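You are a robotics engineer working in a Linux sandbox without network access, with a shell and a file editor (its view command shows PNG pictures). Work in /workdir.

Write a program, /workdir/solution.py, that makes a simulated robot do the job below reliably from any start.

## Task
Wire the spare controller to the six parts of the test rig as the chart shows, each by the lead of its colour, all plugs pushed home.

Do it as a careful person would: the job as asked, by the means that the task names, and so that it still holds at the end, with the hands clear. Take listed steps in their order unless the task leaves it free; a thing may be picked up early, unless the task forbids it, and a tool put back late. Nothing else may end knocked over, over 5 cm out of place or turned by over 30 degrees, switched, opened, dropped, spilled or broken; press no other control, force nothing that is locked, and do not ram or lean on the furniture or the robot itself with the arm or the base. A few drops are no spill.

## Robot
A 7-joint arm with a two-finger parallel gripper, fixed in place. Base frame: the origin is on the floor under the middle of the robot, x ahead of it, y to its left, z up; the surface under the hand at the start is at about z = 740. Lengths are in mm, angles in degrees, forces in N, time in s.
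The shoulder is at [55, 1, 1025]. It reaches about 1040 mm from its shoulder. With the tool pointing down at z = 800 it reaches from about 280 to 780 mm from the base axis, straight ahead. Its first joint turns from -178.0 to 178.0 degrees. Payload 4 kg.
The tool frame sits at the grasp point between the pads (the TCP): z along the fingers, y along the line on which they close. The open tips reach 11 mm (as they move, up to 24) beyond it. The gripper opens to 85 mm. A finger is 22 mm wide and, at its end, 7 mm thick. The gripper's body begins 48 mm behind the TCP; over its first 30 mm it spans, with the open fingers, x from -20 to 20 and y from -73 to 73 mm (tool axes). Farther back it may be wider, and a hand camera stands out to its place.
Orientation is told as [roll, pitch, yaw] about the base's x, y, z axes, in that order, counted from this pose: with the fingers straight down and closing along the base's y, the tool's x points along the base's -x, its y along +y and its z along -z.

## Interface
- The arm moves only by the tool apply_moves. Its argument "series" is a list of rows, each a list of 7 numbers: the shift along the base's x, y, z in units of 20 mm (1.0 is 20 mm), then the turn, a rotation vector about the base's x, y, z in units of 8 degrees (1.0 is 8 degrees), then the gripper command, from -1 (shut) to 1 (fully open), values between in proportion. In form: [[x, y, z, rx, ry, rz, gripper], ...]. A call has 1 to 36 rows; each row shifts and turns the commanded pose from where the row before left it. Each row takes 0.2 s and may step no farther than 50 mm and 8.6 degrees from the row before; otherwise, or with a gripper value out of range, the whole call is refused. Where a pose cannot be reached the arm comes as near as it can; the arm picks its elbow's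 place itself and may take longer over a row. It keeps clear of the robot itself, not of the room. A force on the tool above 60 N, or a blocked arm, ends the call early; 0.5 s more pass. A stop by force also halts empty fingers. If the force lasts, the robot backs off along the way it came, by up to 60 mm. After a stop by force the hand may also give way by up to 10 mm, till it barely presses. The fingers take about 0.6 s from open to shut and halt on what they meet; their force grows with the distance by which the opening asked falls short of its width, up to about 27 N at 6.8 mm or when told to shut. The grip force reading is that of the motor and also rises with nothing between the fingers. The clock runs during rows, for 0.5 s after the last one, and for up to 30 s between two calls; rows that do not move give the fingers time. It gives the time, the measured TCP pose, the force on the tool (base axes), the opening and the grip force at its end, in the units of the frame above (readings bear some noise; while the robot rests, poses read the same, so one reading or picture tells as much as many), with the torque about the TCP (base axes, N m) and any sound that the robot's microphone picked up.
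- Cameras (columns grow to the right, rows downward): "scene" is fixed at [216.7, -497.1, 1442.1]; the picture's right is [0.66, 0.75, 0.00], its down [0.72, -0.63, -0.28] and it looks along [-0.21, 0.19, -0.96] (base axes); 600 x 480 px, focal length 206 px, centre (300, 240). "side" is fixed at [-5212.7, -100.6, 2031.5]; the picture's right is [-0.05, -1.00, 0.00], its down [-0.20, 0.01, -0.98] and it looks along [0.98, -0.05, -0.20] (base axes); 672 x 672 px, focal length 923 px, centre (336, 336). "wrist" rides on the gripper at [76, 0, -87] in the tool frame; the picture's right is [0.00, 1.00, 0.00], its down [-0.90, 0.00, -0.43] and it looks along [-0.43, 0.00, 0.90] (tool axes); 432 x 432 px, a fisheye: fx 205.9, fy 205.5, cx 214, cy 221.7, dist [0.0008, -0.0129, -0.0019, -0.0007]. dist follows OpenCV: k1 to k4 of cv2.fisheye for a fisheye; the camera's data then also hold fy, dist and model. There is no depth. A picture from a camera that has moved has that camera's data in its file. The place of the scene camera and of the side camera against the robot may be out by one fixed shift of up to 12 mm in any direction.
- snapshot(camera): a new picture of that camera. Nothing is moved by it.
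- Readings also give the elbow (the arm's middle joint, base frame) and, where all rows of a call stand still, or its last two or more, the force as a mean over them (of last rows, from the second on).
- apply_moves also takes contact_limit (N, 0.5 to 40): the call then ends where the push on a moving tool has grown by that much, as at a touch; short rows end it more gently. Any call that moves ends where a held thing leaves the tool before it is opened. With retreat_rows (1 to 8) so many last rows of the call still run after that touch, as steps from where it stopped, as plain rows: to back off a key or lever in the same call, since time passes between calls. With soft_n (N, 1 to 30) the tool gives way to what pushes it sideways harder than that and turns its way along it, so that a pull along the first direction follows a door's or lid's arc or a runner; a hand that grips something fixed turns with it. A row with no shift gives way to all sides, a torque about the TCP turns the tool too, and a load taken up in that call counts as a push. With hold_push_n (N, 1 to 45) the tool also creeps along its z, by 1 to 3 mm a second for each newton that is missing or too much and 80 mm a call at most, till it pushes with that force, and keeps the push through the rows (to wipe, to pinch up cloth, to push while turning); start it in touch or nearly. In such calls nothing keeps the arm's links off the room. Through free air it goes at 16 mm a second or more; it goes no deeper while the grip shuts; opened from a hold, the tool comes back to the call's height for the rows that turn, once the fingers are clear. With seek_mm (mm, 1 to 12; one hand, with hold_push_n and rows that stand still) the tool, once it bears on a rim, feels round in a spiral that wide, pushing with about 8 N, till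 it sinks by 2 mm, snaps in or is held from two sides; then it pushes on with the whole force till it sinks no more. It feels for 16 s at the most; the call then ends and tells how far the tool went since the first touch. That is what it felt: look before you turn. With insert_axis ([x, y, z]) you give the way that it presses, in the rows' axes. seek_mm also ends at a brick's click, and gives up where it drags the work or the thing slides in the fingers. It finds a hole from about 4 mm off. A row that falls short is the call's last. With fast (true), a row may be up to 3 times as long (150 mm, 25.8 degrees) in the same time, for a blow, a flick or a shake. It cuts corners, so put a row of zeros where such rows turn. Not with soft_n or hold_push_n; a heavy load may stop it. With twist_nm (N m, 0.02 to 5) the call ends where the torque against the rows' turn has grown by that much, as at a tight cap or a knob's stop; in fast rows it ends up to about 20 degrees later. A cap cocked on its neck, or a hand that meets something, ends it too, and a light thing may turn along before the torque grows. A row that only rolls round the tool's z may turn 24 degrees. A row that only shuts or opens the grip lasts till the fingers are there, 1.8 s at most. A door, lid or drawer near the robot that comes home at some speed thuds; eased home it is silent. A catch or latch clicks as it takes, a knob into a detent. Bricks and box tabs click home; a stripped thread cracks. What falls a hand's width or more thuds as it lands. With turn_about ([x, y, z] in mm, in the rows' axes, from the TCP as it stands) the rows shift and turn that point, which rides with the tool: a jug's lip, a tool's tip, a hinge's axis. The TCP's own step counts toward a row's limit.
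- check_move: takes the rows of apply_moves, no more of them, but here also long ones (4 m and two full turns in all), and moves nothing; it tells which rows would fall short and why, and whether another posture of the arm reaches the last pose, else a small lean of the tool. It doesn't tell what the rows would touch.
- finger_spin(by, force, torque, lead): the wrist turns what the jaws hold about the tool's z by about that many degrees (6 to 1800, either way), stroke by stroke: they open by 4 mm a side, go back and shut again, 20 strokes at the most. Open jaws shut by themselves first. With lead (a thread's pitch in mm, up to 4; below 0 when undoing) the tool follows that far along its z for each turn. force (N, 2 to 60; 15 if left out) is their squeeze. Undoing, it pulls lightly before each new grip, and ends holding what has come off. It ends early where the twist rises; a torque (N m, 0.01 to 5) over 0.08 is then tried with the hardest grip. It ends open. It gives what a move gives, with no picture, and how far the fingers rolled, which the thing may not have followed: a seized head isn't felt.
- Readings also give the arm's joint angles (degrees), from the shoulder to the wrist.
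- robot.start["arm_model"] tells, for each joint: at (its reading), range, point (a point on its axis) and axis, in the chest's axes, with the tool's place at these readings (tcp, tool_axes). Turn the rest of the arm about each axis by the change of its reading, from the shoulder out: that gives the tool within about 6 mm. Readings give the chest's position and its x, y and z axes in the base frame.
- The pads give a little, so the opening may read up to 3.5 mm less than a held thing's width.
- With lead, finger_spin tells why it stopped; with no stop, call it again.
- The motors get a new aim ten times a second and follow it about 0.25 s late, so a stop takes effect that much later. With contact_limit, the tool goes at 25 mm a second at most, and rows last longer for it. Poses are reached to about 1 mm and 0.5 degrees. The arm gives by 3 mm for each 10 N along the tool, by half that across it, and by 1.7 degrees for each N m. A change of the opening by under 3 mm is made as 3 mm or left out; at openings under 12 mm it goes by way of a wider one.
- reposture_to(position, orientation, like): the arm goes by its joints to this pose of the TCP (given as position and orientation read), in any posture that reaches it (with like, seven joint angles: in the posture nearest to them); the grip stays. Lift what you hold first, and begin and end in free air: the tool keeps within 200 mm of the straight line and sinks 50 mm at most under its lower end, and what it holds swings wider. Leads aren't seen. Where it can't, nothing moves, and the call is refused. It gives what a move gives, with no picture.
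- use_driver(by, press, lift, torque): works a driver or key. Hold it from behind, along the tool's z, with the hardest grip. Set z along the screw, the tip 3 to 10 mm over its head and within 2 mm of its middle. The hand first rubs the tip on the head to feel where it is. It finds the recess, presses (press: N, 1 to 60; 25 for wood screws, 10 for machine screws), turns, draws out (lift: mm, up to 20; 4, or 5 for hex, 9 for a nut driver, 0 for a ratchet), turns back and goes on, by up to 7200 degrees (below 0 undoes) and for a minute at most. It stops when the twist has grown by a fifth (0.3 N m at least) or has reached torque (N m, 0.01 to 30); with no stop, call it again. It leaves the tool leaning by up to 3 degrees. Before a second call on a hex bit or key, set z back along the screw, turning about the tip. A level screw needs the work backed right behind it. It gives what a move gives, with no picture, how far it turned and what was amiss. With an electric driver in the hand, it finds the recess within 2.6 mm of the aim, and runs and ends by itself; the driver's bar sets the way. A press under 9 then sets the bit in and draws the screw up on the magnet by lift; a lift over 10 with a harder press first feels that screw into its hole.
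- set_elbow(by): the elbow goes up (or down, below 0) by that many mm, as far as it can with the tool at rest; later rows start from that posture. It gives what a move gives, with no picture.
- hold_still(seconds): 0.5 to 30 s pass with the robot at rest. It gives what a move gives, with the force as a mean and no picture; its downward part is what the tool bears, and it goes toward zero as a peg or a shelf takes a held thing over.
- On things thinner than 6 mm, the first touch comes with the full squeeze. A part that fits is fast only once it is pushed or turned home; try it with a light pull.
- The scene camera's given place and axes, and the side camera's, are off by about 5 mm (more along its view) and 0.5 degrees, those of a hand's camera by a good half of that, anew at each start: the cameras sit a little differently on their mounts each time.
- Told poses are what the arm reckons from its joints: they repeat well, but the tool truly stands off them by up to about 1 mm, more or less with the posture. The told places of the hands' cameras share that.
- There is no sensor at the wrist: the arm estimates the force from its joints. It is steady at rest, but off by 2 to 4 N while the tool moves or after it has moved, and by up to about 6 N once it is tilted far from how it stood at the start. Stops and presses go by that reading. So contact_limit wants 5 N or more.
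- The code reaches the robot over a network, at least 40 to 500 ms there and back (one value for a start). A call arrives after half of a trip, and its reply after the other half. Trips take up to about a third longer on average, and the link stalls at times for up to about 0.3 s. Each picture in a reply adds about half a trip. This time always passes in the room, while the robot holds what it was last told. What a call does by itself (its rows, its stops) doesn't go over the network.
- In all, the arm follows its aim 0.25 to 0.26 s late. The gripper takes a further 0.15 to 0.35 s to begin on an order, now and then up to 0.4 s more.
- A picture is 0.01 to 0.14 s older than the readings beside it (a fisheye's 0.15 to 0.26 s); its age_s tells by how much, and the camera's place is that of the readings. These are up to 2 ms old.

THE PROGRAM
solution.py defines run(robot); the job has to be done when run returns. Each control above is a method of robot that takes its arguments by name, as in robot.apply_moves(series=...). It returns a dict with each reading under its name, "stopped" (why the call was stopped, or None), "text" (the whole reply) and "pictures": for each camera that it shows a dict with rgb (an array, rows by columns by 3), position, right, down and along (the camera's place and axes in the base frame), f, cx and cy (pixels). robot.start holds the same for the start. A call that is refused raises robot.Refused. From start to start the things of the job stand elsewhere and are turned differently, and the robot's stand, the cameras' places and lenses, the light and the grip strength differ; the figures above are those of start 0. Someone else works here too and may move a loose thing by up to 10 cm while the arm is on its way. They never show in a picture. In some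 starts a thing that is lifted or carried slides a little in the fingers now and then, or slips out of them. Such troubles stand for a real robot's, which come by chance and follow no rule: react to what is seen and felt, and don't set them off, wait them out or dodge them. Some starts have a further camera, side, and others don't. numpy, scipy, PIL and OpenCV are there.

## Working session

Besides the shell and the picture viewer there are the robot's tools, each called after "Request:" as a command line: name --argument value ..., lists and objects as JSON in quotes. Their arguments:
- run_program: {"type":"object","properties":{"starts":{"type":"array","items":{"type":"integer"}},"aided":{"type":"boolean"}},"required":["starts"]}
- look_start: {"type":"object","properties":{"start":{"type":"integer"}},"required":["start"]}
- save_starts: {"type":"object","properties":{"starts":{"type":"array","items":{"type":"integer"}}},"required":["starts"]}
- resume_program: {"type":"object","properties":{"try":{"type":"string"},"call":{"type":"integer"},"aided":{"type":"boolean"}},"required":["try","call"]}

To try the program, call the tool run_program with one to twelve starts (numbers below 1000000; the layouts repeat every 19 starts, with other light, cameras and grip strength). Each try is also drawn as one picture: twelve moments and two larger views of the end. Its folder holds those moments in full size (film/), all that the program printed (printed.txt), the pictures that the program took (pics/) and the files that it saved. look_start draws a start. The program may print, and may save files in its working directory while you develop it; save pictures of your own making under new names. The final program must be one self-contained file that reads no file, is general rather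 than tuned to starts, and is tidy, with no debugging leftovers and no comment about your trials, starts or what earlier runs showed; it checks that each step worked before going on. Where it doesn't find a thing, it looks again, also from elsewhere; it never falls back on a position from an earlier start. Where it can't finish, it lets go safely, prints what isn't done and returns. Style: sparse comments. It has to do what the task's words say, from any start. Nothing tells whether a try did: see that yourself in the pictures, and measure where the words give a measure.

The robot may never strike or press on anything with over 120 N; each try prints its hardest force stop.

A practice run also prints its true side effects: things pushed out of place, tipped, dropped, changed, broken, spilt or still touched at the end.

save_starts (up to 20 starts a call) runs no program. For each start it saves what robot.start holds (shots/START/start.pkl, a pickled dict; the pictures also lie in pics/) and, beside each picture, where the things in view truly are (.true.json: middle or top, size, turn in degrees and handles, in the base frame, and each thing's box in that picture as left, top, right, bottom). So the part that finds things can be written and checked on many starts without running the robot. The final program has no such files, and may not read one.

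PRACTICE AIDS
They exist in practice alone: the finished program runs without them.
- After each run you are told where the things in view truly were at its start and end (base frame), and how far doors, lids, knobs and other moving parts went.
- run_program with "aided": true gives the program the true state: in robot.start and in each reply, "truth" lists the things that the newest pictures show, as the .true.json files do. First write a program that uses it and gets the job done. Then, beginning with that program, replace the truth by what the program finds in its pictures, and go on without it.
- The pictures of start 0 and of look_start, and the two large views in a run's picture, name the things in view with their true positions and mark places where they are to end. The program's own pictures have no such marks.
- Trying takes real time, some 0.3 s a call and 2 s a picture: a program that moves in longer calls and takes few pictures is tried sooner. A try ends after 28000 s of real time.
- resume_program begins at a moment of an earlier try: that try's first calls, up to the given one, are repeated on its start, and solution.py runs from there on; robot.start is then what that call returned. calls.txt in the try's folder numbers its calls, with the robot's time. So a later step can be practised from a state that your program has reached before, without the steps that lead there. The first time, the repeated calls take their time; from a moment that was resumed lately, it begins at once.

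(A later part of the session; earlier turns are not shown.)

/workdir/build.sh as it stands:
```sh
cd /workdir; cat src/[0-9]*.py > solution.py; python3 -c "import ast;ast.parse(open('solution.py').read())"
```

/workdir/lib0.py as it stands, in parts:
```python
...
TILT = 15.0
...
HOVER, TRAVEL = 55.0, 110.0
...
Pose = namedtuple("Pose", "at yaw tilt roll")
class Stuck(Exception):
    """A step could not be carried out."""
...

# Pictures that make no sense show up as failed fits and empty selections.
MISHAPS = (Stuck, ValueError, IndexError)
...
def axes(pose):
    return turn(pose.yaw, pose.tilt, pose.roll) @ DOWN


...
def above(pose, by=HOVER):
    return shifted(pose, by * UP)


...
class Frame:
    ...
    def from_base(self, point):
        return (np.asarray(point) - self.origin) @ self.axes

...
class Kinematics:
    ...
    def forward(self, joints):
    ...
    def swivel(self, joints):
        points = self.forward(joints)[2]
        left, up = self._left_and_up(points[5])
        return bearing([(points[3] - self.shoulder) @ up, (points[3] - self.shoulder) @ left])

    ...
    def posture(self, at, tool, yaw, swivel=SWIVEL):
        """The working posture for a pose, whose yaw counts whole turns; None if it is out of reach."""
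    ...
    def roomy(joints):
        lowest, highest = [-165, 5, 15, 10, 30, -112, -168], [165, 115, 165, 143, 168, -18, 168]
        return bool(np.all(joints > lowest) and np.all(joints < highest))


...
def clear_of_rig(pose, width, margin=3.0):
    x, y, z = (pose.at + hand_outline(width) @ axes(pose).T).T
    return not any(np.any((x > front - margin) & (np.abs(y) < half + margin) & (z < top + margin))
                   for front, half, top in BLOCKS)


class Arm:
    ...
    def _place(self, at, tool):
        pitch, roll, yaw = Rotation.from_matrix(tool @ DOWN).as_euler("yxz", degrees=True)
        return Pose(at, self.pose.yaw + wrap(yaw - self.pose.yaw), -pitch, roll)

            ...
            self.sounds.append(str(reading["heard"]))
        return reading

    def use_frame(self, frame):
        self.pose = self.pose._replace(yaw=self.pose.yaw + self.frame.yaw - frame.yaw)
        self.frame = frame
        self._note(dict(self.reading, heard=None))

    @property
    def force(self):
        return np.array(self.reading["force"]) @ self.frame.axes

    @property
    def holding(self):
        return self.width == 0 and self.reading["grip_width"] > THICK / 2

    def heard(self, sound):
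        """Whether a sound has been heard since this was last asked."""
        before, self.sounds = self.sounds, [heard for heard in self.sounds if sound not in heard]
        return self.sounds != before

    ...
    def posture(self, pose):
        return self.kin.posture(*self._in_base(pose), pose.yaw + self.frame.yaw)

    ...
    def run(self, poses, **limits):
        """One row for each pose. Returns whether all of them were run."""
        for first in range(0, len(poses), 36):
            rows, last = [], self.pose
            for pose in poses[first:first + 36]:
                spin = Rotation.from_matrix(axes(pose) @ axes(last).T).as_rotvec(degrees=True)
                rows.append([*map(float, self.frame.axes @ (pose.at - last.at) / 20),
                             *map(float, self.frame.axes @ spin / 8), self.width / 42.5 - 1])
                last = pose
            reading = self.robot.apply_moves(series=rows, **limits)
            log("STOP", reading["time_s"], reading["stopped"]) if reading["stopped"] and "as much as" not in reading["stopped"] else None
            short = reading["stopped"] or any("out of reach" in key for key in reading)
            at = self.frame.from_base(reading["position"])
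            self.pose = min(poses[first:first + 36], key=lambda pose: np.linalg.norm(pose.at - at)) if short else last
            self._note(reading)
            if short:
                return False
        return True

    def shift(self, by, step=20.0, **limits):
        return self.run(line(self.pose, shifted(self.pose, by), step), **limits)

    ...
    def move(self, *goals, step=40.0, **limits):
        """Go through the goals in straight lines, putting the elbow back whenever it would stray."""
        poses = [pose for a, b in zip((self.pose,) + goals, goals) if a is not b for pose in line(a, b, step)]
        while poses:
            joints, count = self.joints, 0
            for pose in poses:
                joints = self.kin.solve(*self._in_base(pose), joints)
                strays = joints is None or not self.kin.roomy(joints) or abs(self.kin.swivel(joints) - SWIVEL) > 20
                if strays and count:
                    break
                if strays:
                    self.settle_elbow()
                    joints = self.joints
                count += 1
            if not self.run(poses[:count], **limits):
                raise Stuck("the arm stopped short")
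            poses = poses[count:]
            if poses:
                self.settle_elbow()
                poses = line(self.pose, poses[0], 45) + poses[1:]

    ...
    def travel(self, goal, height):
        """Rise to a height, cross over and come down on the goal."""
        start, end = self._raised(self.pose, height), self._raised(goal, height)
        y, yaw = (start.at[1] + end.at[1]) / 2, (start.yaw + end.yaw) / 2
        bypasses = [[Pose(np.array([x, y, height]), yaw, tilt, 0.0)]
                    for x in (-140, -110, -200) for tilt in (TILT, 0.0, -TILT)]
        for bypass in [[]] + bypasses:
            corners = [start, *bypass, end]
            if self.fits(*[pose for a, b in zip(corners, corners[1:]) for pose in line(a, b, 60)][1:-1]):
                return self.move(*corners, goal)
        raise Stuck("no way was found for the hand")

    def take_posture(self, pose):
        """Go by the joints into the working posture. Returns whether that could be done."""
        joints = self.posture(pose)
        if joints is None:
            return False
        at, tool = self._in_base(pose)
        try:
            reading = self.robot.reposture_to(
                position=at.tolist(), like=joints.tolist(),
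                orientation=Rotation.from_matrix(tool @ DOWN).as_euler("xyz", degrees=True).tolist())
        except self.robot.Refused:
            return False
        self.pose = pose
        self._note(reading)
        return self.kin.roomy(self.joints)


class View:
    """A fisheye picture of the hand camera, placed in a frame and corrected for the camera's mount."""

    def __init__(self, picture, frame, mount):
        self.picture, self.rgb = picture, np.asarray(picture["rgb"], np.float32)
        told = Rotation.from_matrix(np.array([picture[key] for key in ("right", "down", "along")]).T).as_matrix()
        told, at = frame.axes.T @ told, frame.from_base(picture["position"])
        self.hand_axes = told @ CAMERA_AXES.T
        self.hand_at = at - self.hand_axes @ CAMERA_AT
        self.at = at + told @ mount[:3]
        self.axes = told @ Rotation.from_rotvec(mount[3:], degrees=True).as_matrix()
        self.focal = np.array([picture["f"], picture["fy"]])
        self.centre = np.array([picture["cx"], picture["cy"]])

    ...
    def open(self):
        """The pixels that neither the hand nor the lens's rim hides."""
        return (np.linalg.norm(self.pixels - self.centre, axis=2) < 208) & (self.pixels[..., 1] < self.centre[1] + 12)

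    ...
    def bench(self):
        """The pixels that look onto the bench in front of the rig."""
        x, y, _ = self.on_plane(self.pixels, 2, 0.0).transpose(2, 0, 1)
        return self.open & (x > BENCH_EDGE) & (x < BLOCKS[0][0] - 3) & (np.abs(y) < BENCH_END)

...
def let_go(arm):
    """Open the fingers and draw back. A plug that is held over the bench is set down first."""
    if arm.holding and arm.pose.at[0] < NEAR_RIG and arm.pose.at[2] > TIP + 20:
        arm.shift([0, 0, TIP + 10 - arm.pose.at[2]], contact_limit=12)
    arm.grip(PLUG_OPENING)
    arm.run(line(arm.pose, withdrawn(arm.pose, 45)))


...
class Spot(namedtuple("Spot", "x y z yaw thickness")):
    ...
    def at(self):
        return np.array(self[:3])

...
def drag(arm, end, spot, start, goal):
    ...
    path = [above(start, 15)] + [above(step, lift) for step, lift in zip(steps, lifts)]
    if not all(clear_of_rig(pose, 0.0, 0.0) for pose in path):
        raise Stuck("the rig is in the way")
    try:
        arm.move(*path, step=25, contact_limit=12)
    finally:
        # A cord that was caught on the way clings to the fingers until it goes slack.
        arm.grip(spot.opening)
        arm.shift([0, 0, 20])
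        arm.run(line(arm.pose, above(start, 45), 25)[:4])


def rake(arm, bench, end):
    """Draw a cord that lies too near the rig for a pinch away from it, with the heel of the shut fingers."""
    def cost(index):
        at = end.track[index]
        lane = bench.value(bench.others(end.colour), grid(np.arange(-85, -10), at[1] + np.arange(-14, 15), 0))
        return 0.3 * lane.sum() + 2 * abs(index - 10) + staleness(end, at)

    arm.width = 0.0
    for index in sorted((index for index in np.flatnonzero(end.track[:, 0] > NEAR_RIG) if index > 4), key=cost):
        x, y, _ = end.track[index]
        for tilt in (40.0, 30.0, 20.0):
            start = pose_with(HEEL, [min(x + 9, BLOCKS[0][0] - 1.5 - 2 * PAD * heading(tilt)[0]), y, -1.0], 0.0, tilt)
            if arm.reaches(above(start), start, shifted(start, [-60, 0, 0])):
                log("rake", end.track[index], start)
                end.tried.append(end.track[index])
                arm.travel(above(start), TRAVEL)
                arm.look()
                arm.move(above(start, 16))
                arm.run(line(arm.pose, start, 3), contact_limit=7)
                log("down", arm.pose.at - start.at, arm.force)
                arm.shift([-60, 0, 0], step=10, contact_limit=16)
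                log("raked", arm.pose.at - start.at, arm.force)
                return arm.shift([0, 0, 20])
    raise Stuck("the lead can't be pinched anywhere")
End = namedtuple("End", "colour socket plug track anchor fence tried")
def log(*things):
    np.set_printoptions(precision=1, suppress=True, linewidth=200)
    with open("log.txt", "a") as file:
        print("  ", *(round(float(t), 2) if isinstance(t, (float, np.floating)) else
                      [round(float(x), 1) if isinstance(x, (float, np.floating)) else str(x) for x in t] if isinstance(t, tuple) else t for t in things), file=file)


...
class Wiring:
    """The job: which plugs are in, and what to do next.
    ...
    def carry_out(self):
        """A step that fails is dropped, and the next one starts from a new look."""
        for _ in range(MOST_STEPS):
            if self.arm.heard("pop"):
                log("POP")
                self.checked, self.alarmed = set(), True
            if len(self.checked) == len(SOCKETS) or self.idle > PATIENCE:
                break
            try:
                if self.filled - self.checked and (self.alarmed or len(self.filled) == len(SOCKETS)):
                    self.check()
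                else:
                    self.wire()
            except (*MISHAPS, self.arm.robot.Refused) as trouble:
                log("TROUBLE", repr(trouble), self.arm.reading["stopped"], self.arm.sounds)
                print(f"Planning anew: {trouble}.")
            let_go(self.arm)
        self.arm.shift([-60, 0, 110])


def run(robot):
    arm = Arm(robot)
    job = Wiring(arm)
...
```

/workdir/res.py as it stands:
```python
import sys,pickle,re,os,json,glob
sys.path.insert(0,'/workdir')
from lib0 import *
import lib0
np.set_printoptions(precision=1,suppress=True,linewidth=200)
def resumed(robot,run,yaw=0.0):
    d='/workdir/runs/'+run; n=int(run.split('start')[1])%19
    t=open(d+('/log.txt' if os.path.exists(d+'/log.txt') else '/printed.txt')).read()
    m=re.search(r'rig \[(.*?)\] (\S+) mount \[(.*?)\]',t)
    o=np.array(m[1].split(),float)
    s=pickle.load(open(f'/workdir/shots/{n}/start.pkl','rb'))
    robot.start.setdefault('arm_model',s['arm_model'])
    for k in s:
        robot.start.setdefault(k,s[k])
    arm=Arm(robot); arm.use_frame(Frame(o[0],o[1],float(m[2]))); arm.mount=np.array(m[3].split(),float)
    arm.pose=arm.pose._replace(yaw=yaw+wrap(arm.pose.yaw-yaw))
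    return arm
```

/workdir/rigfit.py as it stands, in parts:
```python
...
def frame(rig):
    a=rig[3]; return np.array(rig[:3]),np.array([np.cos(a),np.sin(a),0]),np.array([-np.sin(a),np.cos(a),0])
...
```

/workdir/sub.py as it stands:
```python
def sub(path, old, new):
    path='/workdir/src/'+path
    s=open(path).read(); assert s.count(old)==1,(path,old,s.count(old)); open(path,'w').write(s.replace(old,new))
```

```bash
cd /workdir; python3 - <<'EOF'
from sub import sub
sub('00_head.py','''# Pictures that make no sense''','''class Cornered(Stuck):
    """The arm can't go on in a straight line from its posture."""


# Pictures that make no sense''')
sub('10_arm.py','''    def heard(self, sound):''','''    @property
    def fell_short(self):
        return any("out of reach" in key for key in self.reading)

    def heard(self, sound):''')
sub('10_arm.py','''            reading = self.robot.apply_moves(series=rows, **limits)
''','''            self.reading = reading = self.robot.apply_moves(series=rows, **limits)
            log("SHORT", reading["time_s"], [v for k, v in reading.items() if "out of reach" in k], self.pose, self.joints) if self.fell_short else None
''')
sub('10_arm.py','''            short = reading["stopped"] or any("out of reach" in key for key in reading)
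''','''            short = reading["stopped"] or self.fell_short
''')
sub('10_arm.py','''                raise Stuck("the arm stopped short")''','''                raise Cornered("the way is out of reach") if self.fell_short else Stuck("the hand met something")''')
sub('10_arm.py','''        raise Stuck("no way was found for the hand")''','''        raise Cornered("no way was found for the hand")''')
sub('10_arm.py','''        return self.kin.roomy(self.joints)
''','''        return self.kin.roomy(self.joints)

    def _swings_clear(self, joints):
        places = (self.kin.forward(between)[:2] for between in np.linspace(self.joints, joints, 20)[2:])
        poses = [self._place(self.frame.from_base(at), self.frame.axes.T @ tool) for at, tool in places]
        return all(clear_of_rig(pose, self.width) and pose.at[2] > min(self.pose.at[2] - 8, TRAVEL) for pose in poses)

    def regain_posture(self):
        """Go by the joints to an open place over the bench."""
        for aside, x, z in product((0, 100, -100, 250, -250), (-150, -110, -200), (180, 240)):
            pose = Pose(np.array([x, self.pose.at[1] + aside, z]), 0.0, 0.0, 0.0)
            joints = self.posture(pose)
            if joints is not None and self._swings_clear(joints) and self.take_posture(pose):
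                log("REGAINED", pose, self.joints)
                return
''')
sub('60_drag.py','''                return arm.shift([0, 0, 20])
''','''                arm.shift([0, 0, 20])
                return arm.move(above(arm.pose, 10)._replace(tilt=TILT))
''')
sub('90_run.py','''                print(f"Planning anew: {trouble}.")
            let_go(self.arm)
''','''                print(f"Planning anew: {trouble}.")
                let_go(self.arm)
                if isinstance(trouble, Cornered):
                    self.arm.regain_posture()
            else:
                let_go(self.arm)
''')
EOF
sh build.sh; cp solution.py lib0.py; cat > solution.py <<'EOF'
import sys
sys.path.insert(0,'/workdir')
from res import *
def run(robot):
    arm=resumed(robot,'027_start90',0.0)
    arm.width=22
    print(arm.pose,arm.joints,arm.kin.swivel(arm.joints))
    lib0.MOST_STEPS=4
    job=Wiring(arm)
    job.carry_out()
    print(job.filled)
    print(open('log.txt').read())
EOF
```

```text
(no output)
```

Request:
resume_program --try "027_start90" --call 47

```text
start 90: the program ran to its end; ended at 235 s after 74 calls; force stops 0; side effects: none; picture: runs/029_start90/film.png
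truly, at the start (base frame, mm): blue lead middle [339.0, 388.0, 743.0]; blue plug middle [303.0, 661.0, 746.0], turned 178.0 degrees; blue plug middle [370.0, 115.0, 746.0], turned -135.0 degrees; red lead middle [235.0, 409.0, 743.0]; red plug middle [235.0, 685.0, 746.0], turned 143.0 degrees; red plug middle [234.0, 133.0, 746.0], turned 150.0 degrees; orange lead middle [493.0, 424.0, 743.0]; orange plug middle [497.0, 700.0, 746.0], turned 58.0 degrees; orange plug middle [489.0, 149.0, 746.0], turned 102.0 degrees; yellow lead middle [349.0, 132.0, 743.0]; yellow plug middle [388.0, 405.0, 746.0], turned 175.0 degrees; yellow plug middle [310.0, -141.0, 746.0], turned 77.0 degrees; green lead middle [446.0, 301.0, 743.0]; green plug middle [476.0, 577.0, 746.0], turned -17.0 degrees; green plug middle [417.0, 25.0, 746.0], turned -175.0 degrees; white lead middle [400.0, 218.0, 743.0]
truly, at the end (base frame, mm): blue lead middle [339.0, 388.0, 743.0]; blue plug middle [303.0, 661.0, 746.0], turned 170.0 degrees; blue plug middle [370.0, 115.0, 746.0], turned -133.0 degrees; red lead middle [235.0, 409.0, 743.0]; red plug middle [234.0, 133.0, 746.0], turned 150.0 degrees; orange lead middle [449.0, 439.0, 753.0]; orange plug middle [499.0, 681.0, 746.0], turned -1.0 degrees; orange plug middle [516.0, 312.0, 785.0], turned 90.0 degrees; yellow lead middle [349.0, 132.0, 743.0]; yellow plug middle [388.0, 405.0, 746.0], turned 137.0 degrees; green lead middle [439.0, 302.0, 743.0]; green plug middle [476.0, 577.0, 746.0], turned -5.0 degrees; green plug middle [417.0, 25.0, 746.0], turned 154.0 degrees; white lead middle [394.0, 220.0, 743.0]; white plug middle [487.0, 476.0, 746.0], turned -131.0 degrees; white plug middle [337.0, -51.0, 746.0], turned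 103.0 degrees
Pose(at=array([-129.7,  -78.3,  157.4]), yaw=np.float64(-0.20283731703440822), tilt=np.float64(40.00038673532763), roll=np.float64(-0.22981289906654442)) [111.2  40.1  81.3 139.9  87.3 -12.6  44.5] 44.037565200362536
Planning anew: the way is out of reach.
Planning anew: there is no room for the fingers.
{'port 3'}
   SHORT 97.4 ["row 1 (row 1: the arm would meet the robot's body; short by 25.0 mm and 0.0 degrees)"] ['[-129.7  -78.3  157.4]', -0.2, 40.0, -0.2] [111.2  40.1  81.3 139.9  87.3 -12.6  44.5]
   TROUBLE Cornered('the way is out of reach') None []
   SHORT 99.8 ["row 1 (row 1: the arm would meet the robot's body; short by 22.0 mm and 0.0 degrees)"] ['[-129.7  -78.3  157.4]', -0.2, 40.0, -0.2] [111.2  40.1  81.3 139.9  87.3 -12.6  44.5]
   REGAINED ['[-150.   -78.3  180. ]', 0.0, 0.0, 0.0] [ 86.5  46.3  90.  110.6 131.9 -75.7  18.3]
   
T 113.0 orange port 3 ['orange', '[ -92.3 -138.2    6. ]', -88.6, 0.0] True  hidden []
   close ['orange', '[ -92.  -139.3    6.7]', -89.6, -0.1] 0.01
   settled ['orange', '[ -91.9 -139.8    6. ]', -89.7, 0.0]
   way False 960
   way True 640
   TROUBLE Blocked('there is no room for the fingers') None []
   
T 145.0 orange port 3 ['orange', '[ -92.8 -139.3    6. ]', -89.5, 0.0] False  hidden []
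   drag plan 32 [ -92.8 -139.3    6.   -89.5   12. ] ['[ -92.8 -139.3   24.6]', -89.5, 0.0, 0.0] ['[-214.6  -70.3   29.3]', -38.5, 0.0, 0.0] [-214.6  -70.3    6. ]
   drag at [0.2 0.3 0. ] -0.29
   pinch 12.5 26.0 [-0.6 -0.5  0.5] [ 1.1  0.7 -0.8]
   
T 191.4 orange port 3 ['orange', '[-223.2  -94.7    6. ]', -81.4, 0.0] True  hidden []
   close ['orange', '[-222.   -94.8    7.5]', -81.1, 1.3] 0.0
   settled ['orange', '[-221.8  -95.7    6. ]', -81.1, 0.0]
   way False 0
   pinch 12.0 25.5 [-0.5 -0.1  0.1] [-0.6  1.1  0. ]
   nose [-15.2  -0.3  26.4] ['[-223.   -87.3   27.5]', -81.0, 15.0, 0.1]
   hole port 3 0.0 [ 0.6  1.  -0. ]
   push [-2.  -1.1 -0.5] [-3.4 -1.1  0.4] True
```

```bash
cd /workdir; sh build.sh; cp solution.py lib0.py; cp solution.py bak/sol_030.py; cat src/20_view.py src/40_leads.py; cat strip.py
```

```text
class View:
    """A fisheye picture of the hand camera, placed in a frame and corrected for the camera's mount."""

    def __init__(self, picture, frame, mount):
        self.picture, self.rgb = picture, np.asarray(picture["rgb"], np.float32)
        told = Rotation.from_matrix(np.array([picture[key] for key in ("right", "down", "along")]).T).as_matrix()
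        told, at = frame.axes.T @ told, frame.from_base(picture["position"])
        self.hand_axes = told @ CAMERA_AXES.T
        self.hand_at = at - self.hand_axes @ CAMERA_AT
        self.at = at + told @ mount[:3]
        self.axes = told @ Rotation.from_rotvec(mount[3:], degrees=True).as_matrix()
        self.focal = np.array([picture["f"], picture["fy"]])
        self.centre = np.array([picture["cx"], picture["cy"]])

    def _bent(self, angle):
        return angle * np.polyval([*self.picture["dist"][::-1], 1.0], angle ** 2)

    def project(self, points):
        local = (np.asarray(points, float) - self.at) @ self.axes
        radius = np.hypot(local[..., 0], local[..., 1]) + 1e-9
        bent = self._bent(np.minimum(np.arctan2(radius, local[..., 2]), 1.5))
        return self.centre + self.focal * local[..., :2] * (bent / radius)[..., None]

    def on_plane(self, pixels, axis, level):
        """Where the pixels' rays meet the plane on which one coordinate has a given value."""
        flat = (np.asarray(pixels, float) - self.centre) / self.focal
        radius, table = np.linalg.norm(flat, axis=-1, keepdims=True) + 1e-9, np.linspace(0, 1.5, 300)
        angle = np.interp(radius, self._bent(table), table)
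        rays = np.concatenate([flat / radius * np.sin(angle), np.cos(angle)], axis=-1) @ self.axes.T
        reach = (level - self.at[axis]) / (rays[..., axis, None] + 1e-12)
        return self.at + rays * np.where(reach > 0, reach, 1e6)

    def sample(self, points, image=None):
        pixels = self.project(points).astype(np.float32)
        image = self.rgb if image is None else np.asarray(image, np.float32)
        return cv2.remap(image, pixels[..., 0], pixels[..., 1], cv2.INTER_LINEAR)

    @cached_property
    def pixels(self):
        return np.dstack(np.meshgrid(*map(np.arange, self.rgb.shape[1::-1]))).astype(float)

    @cached_property
    def open(self):
        """The pixels that neither the hand nor the lens's rim hides."""
        return (np.linalg.norm(self.pixels - self.centre, axis=2) < 208) & (self.pixels[..., 1] < self.centre[1] + 12)

    @cached_property
    def bench(self):
        """The pixels that look onto the bench in front of the rig."""
        x, y, _ = self.on_plane(self.pixels, 2, 0.0).transpose(2, 0, 1)
        return self.open & (x > BENCH_EDGE) & (x < BLOCKS[0][0] - 3) & (np.abs(y) < BENCH_END)

    @cached_property
    def tints(self):
        """For each lead, how fully each pixel shows its colour, from 0 to 1."""
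        rgb = self.rgb / np.median(self.rgb[self.bench if self.bench.sum() > 500 else self.open], axis=0)
        hue, chroma = hue_and_chroma(rgb)
        purity = chroma / np.maximum(rgb.max(axis=2), 0.5)
        nearest = np.argmin([np.abs(wrap(hue - own)) for own in HUES.values()], axis=0)
        tints = {colour: np.clip((purity - 0.1) / 0.48, 0, 1) * (nearest == index) * (np.abs(wrap(hue - own)) < 35)
                 for index, (colour, own) in enumerate(HUES.items())}
        grey = rgb.mean(axis=2)
        bare = np.float32(self.bench & (purity < 0.17) & (grey < 1.5)) + 1e-4
        around = cv2.blur(np.minimum(grey, 1.5) * bare, (61, 61)) / cv2.blur(bare, (61, 61))
        ground = cv2.medianBlur(np.uint8(np.clip(np.where(bare > 0.5, grey, around) * 100, 10, 255)), 51) / 100
        tints["white"] = np.clip((grey / ground - 1.1) / 0.4, 0, 1) * (purity < 0.17)
        return tints

    def others(self, colour):
        return np.max([tint for name, tint in self.tints.items() if name != colour], axis=0)


def grid(xs, ys, z):
    x, y = np.meshgrid(xs, ys, indexing="ij")
    return np.dstack([x, y, np.full(x.shape, float(z))])


def disc(size):
    return cv2.getStructuringElement(cv2.MORPH_ELLIPSE, (size, size))


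def hue_and_chroma(rgb):
    hsv = cv2.cvtColor(np.ascontiguousarray(rgb, np.float32), cv2.COLOR_RGB2HSV)
    return hsv[..., 0], hsv[..., 1] * hsv[..., 2]


class Plug(namedtuple("Plug", "colour at yaw pitch")):
    """A plug's pose; at is the middle of its body."""

    def point(self, ahead, left=0.0, up=0.0):
        return self.at + np.stack(np.broadcast_arrays(ahead, left, up), axis=-1) @ turn(self.yaw, self.pitch).T

    def outside(self, view, pixels):
        """How far, in pixels, each pixel lies outside the plug's silhouette."""
        distances = []
        for solid in PLUG_SOLIDS:
            ahead, left, up = solid.T
            if self.colour == "white":  # only its lit top stands out from the bench
                up = np.maximum(up, 0.4 * up.max())
            corners = view.project(self.point(ahead, left, up))
            hull = corners[cv2.convexHull(np.float32(corners), returnPoints=False)[:, 0]]
            normals = (np.roll(hull, -1, axis=0) - hull)[:, ::-1] * [1, -1]
            normals /= np.linalg.norm(normals, axis=1, keepdims=True) + 1e-9
            distances.append((pixels @ normals.T - (hull * normals).sum(axis=1)).max(axis=-1))
        return np.min(distances, axis=0)


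def fit_plug(views, plug, raised=False):
    """Fit a plug to its colour in the views, lying flat or not. Also gives the misfit: 0 is perfect, 1 is no plug."""
    def posed(values):
        x, y, yaw, _, z, pitch = values
        return Plug(plug.colour, plug.at + [x, y, z * raised], plug.yaw + yaw, plug.pitch + pitch * raised)

    def evidence(view, around):
        u, v = np.round(view.project(around.at)).astype(int)
        box = np.s_[max(v - 70, 0):max(v + 70, 0), max(u - 70, 0):max(u + 70, 0)]
        pixels, scale = view.pixels[box], view.focal[0] / np.linalg.norm(view.at - around.at)
        if not pixels.size:
            return np.zeros((0, 2)), np.zeros(0)
        usable = view.bench[box] & (cv2.dilate(np.float32(view.others(plug.colour)[box]), disc(3)) < 0.5)
        usable &= around.outside(view, pixels) < 7 * scale
        usable &= (view.on_plane(pixels, 2, around.at[2]) - around.at) @ heading(around.yaw) > -BODY / 2 - RELIEF
        return pixels[usable], view.tints[plug.colour][box][usable]

    def misses(values, softness):
        drawn = [expit((values[3] - posed(values).outside(view, pixels)) / softness) - tint
                 for view, (pixels, tint) in zip(views, seen)]
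        return np.concatenate([*drawn, values[3:] * [1.5, 0.2, 0.1]])

    values = np.zeros(6)
    for softness in (1.5, 0.7, 0.5):
        seen = [evidence(view, posed(values)) for view in views]
        if min(len(tint) for _, tint in seen) < 60:
            return plug, 1.0
        values = least_squares(misses, values, args=(softness,), x_scale=[1, 1, 4, 0.5, 1, 4], max_nfev=12, ftol=3e-3).x
    found = posed(values)
    inside = sum((found.outside(view, pixels) < 0).sum() for view, (pixels, _) in zip(views, seen))
    whole = sum(BODY * THICK * (view.focal[0] / np.linalg.norm(view.at - found.at)) ** 2 for view in views)
    if inside < 0.6 * whole or values[3] < -1.0:
        return found, 1.0
    return found, min(1.0, expit(20 * np.abs(misses(values, 0.5)[:-3]) - 10).sum() / inside)


def trace(points, start, end=None):
    """The cord through the points from start, to end or as far as it leads, every 4 mm and across any gaps."""
    points = np.vstack([start[:2], points] + ([] if end is None else [end[:2]]))
    gaps = np.linalg.norm(points[:, None] - points, axis=2) + 1e-3
    cost, before = dijkstra(gaps * np.maximum(gaps / 7, 1) ** 0.75, indices=0, return_predecessors=True)
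    path = [cost.argmax() if end is None else len(points) - 1]
    while path[-1]:
        path.append(before[path[-1]])
    track = points[path[::-1]]
    along = np.r_[0, np.cumsum(np.linalg.norm(np.diff(track, axis=0), axis=1))]
    even = np.arange(0, along[-1] + 1e-6, 4.0)
    track = np.column_stack([*(np.interp(even, along, column) for column in track.T), np.full(len(even), CORD_Z)])
    return ndimage.gaussian_filter1d(track, 1.0, axis=0, mode="nearest")


class Bench:
    """A map of the leads on the bench, in cells of a millimetre, put together from several views."""

    def __init__(self, views):
        self.views = views
        self.cells = grid(np.arange(BENCH_EDGE, 0), np.arange(-BENCH_END, BENCH_END), 4)
        nearness = np.array([(view.sample(self.cells, view.bench) > 0.99) / np.linalg.norm(self.cells - view.at, axis=2)
                             for view in views])
        self.source, self.seen = nearness.argmax(axis=0), nearness.max(axis=0) > 0
        self.tints, self.masks = {}, {}
        for colour in CHART:
            tints = [view.sample(self.cells, view.tints[colour]) for view in views]
            tint = self.tints[colour] = np.choose(self.source, tints) * self.seen
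            labels = ndimage.label(cv2.dilate(np.uint8(tint > 0.4), disc(3)))[0] * (tint > 0.4)
            self.masks[colour] = (np.bincount(labels.ravel()) > 60)[labels] & (labels > 0)
        self.count = np.sum(list(self.masks.values()), axis=0, dtype=np.uint8)

    def _index(self, points):
        index = np.round(np.asarray(points)[..., :2] - self.cells[0, 0, :2]).astype(np.int32)
        return np.clip(index, 0, np.array(self.count.shape, np.int32) - 1)

    def value(self, image, points):
        index = self._index(points)
        return image[index[..., 0], index[..., 1]]

    def hull(self, points):
        return cv2.fillConvexPoly(np.zeros_like(self.count), cv2.convexHull(self._index(points)[:, ::-1].copy()), 1)

    def others(self, colour):
        return self.count > self.masks[colour]

    def crossings(self, track, colours):
        """How often leads of the given colours lie on top of a cord."""
        points = ndimage.zoom(track, (4, 1), order=1)
        covered = np.zeros(len(points), bool)
        for colour in colours:
            covered |= self.value(self.masks[colour], points) & (self.value(self.tints[colour], points) > 0.55)
        return int((covered[1:] & ~covered[:-1]).sum())

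    def plugs(self, colour, most):
        """The loose plugs of a colour that can be made out, the surest first."""
        mask = self.masks[colour]
        thick = cv2.GaussianBlur(np.float32(mask), (0, 0), 4.5)
        peaks = np.argwhere((thick > 0.62) & (thick == cv2.dilate(thick, np.ones((25, 25), np.uint8))))
        points, found = self.cells[mask], []
        for peak in sorted(map(tuple, peaks), key=lambda peak: -thick[peak])[:5]:
            near = points[np.linalg.norm(points - self.cells[peak], axis=1) < 20]
            yaw = bearing(np.linalg.eigh(np.cov(near[:, :2].T))[1][:, 1])
            at = np.array([*self.cells[peak][:2], THICK / 2])
            found += [fit_plug([self.views[self.source[peak]]], Plug(colour, at, yaw + flip, 0.0)) for flip in (0, 180)]
        plugs = []
        for plug, misfit in sorted(found, key=lambda fit: fit[1]):
            if misfit < MISFIT and all(np.linalg.norm(plug.at - other.at) > 20 for other in plugs):
                plugs.append(plug._replace(yaw=wrap(plug.yaw)))
        return plugs[:most]

    def cord_points(self, colour):
        points = self.cells[self.masks[colour]][:, :2]
        _, group, count = np.unique(points // 5, axis=0, return_inverse=True, return_counts=True)
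        return np.column_stack([np.bincount(group.ravel(), column, len(count)) / count for column in points.T])


"""final build: no log lines"""
import re,ast
s=open('/workdir/solution.py').read()
a=s.index('def log(*things):'); b=s.index('def survey(')
s=s[:a]+s[b:]
s=re.sub(r'except Stuck as trouble:\n +log\([^\n]*\n','except Stuck:\n',s)
s=re.sub(r'(?m)^ +log\(.*\n','',s)
ast.parse(s); assert 'log(' not in s
open('/workdir/solution.py','w').write(s)
```

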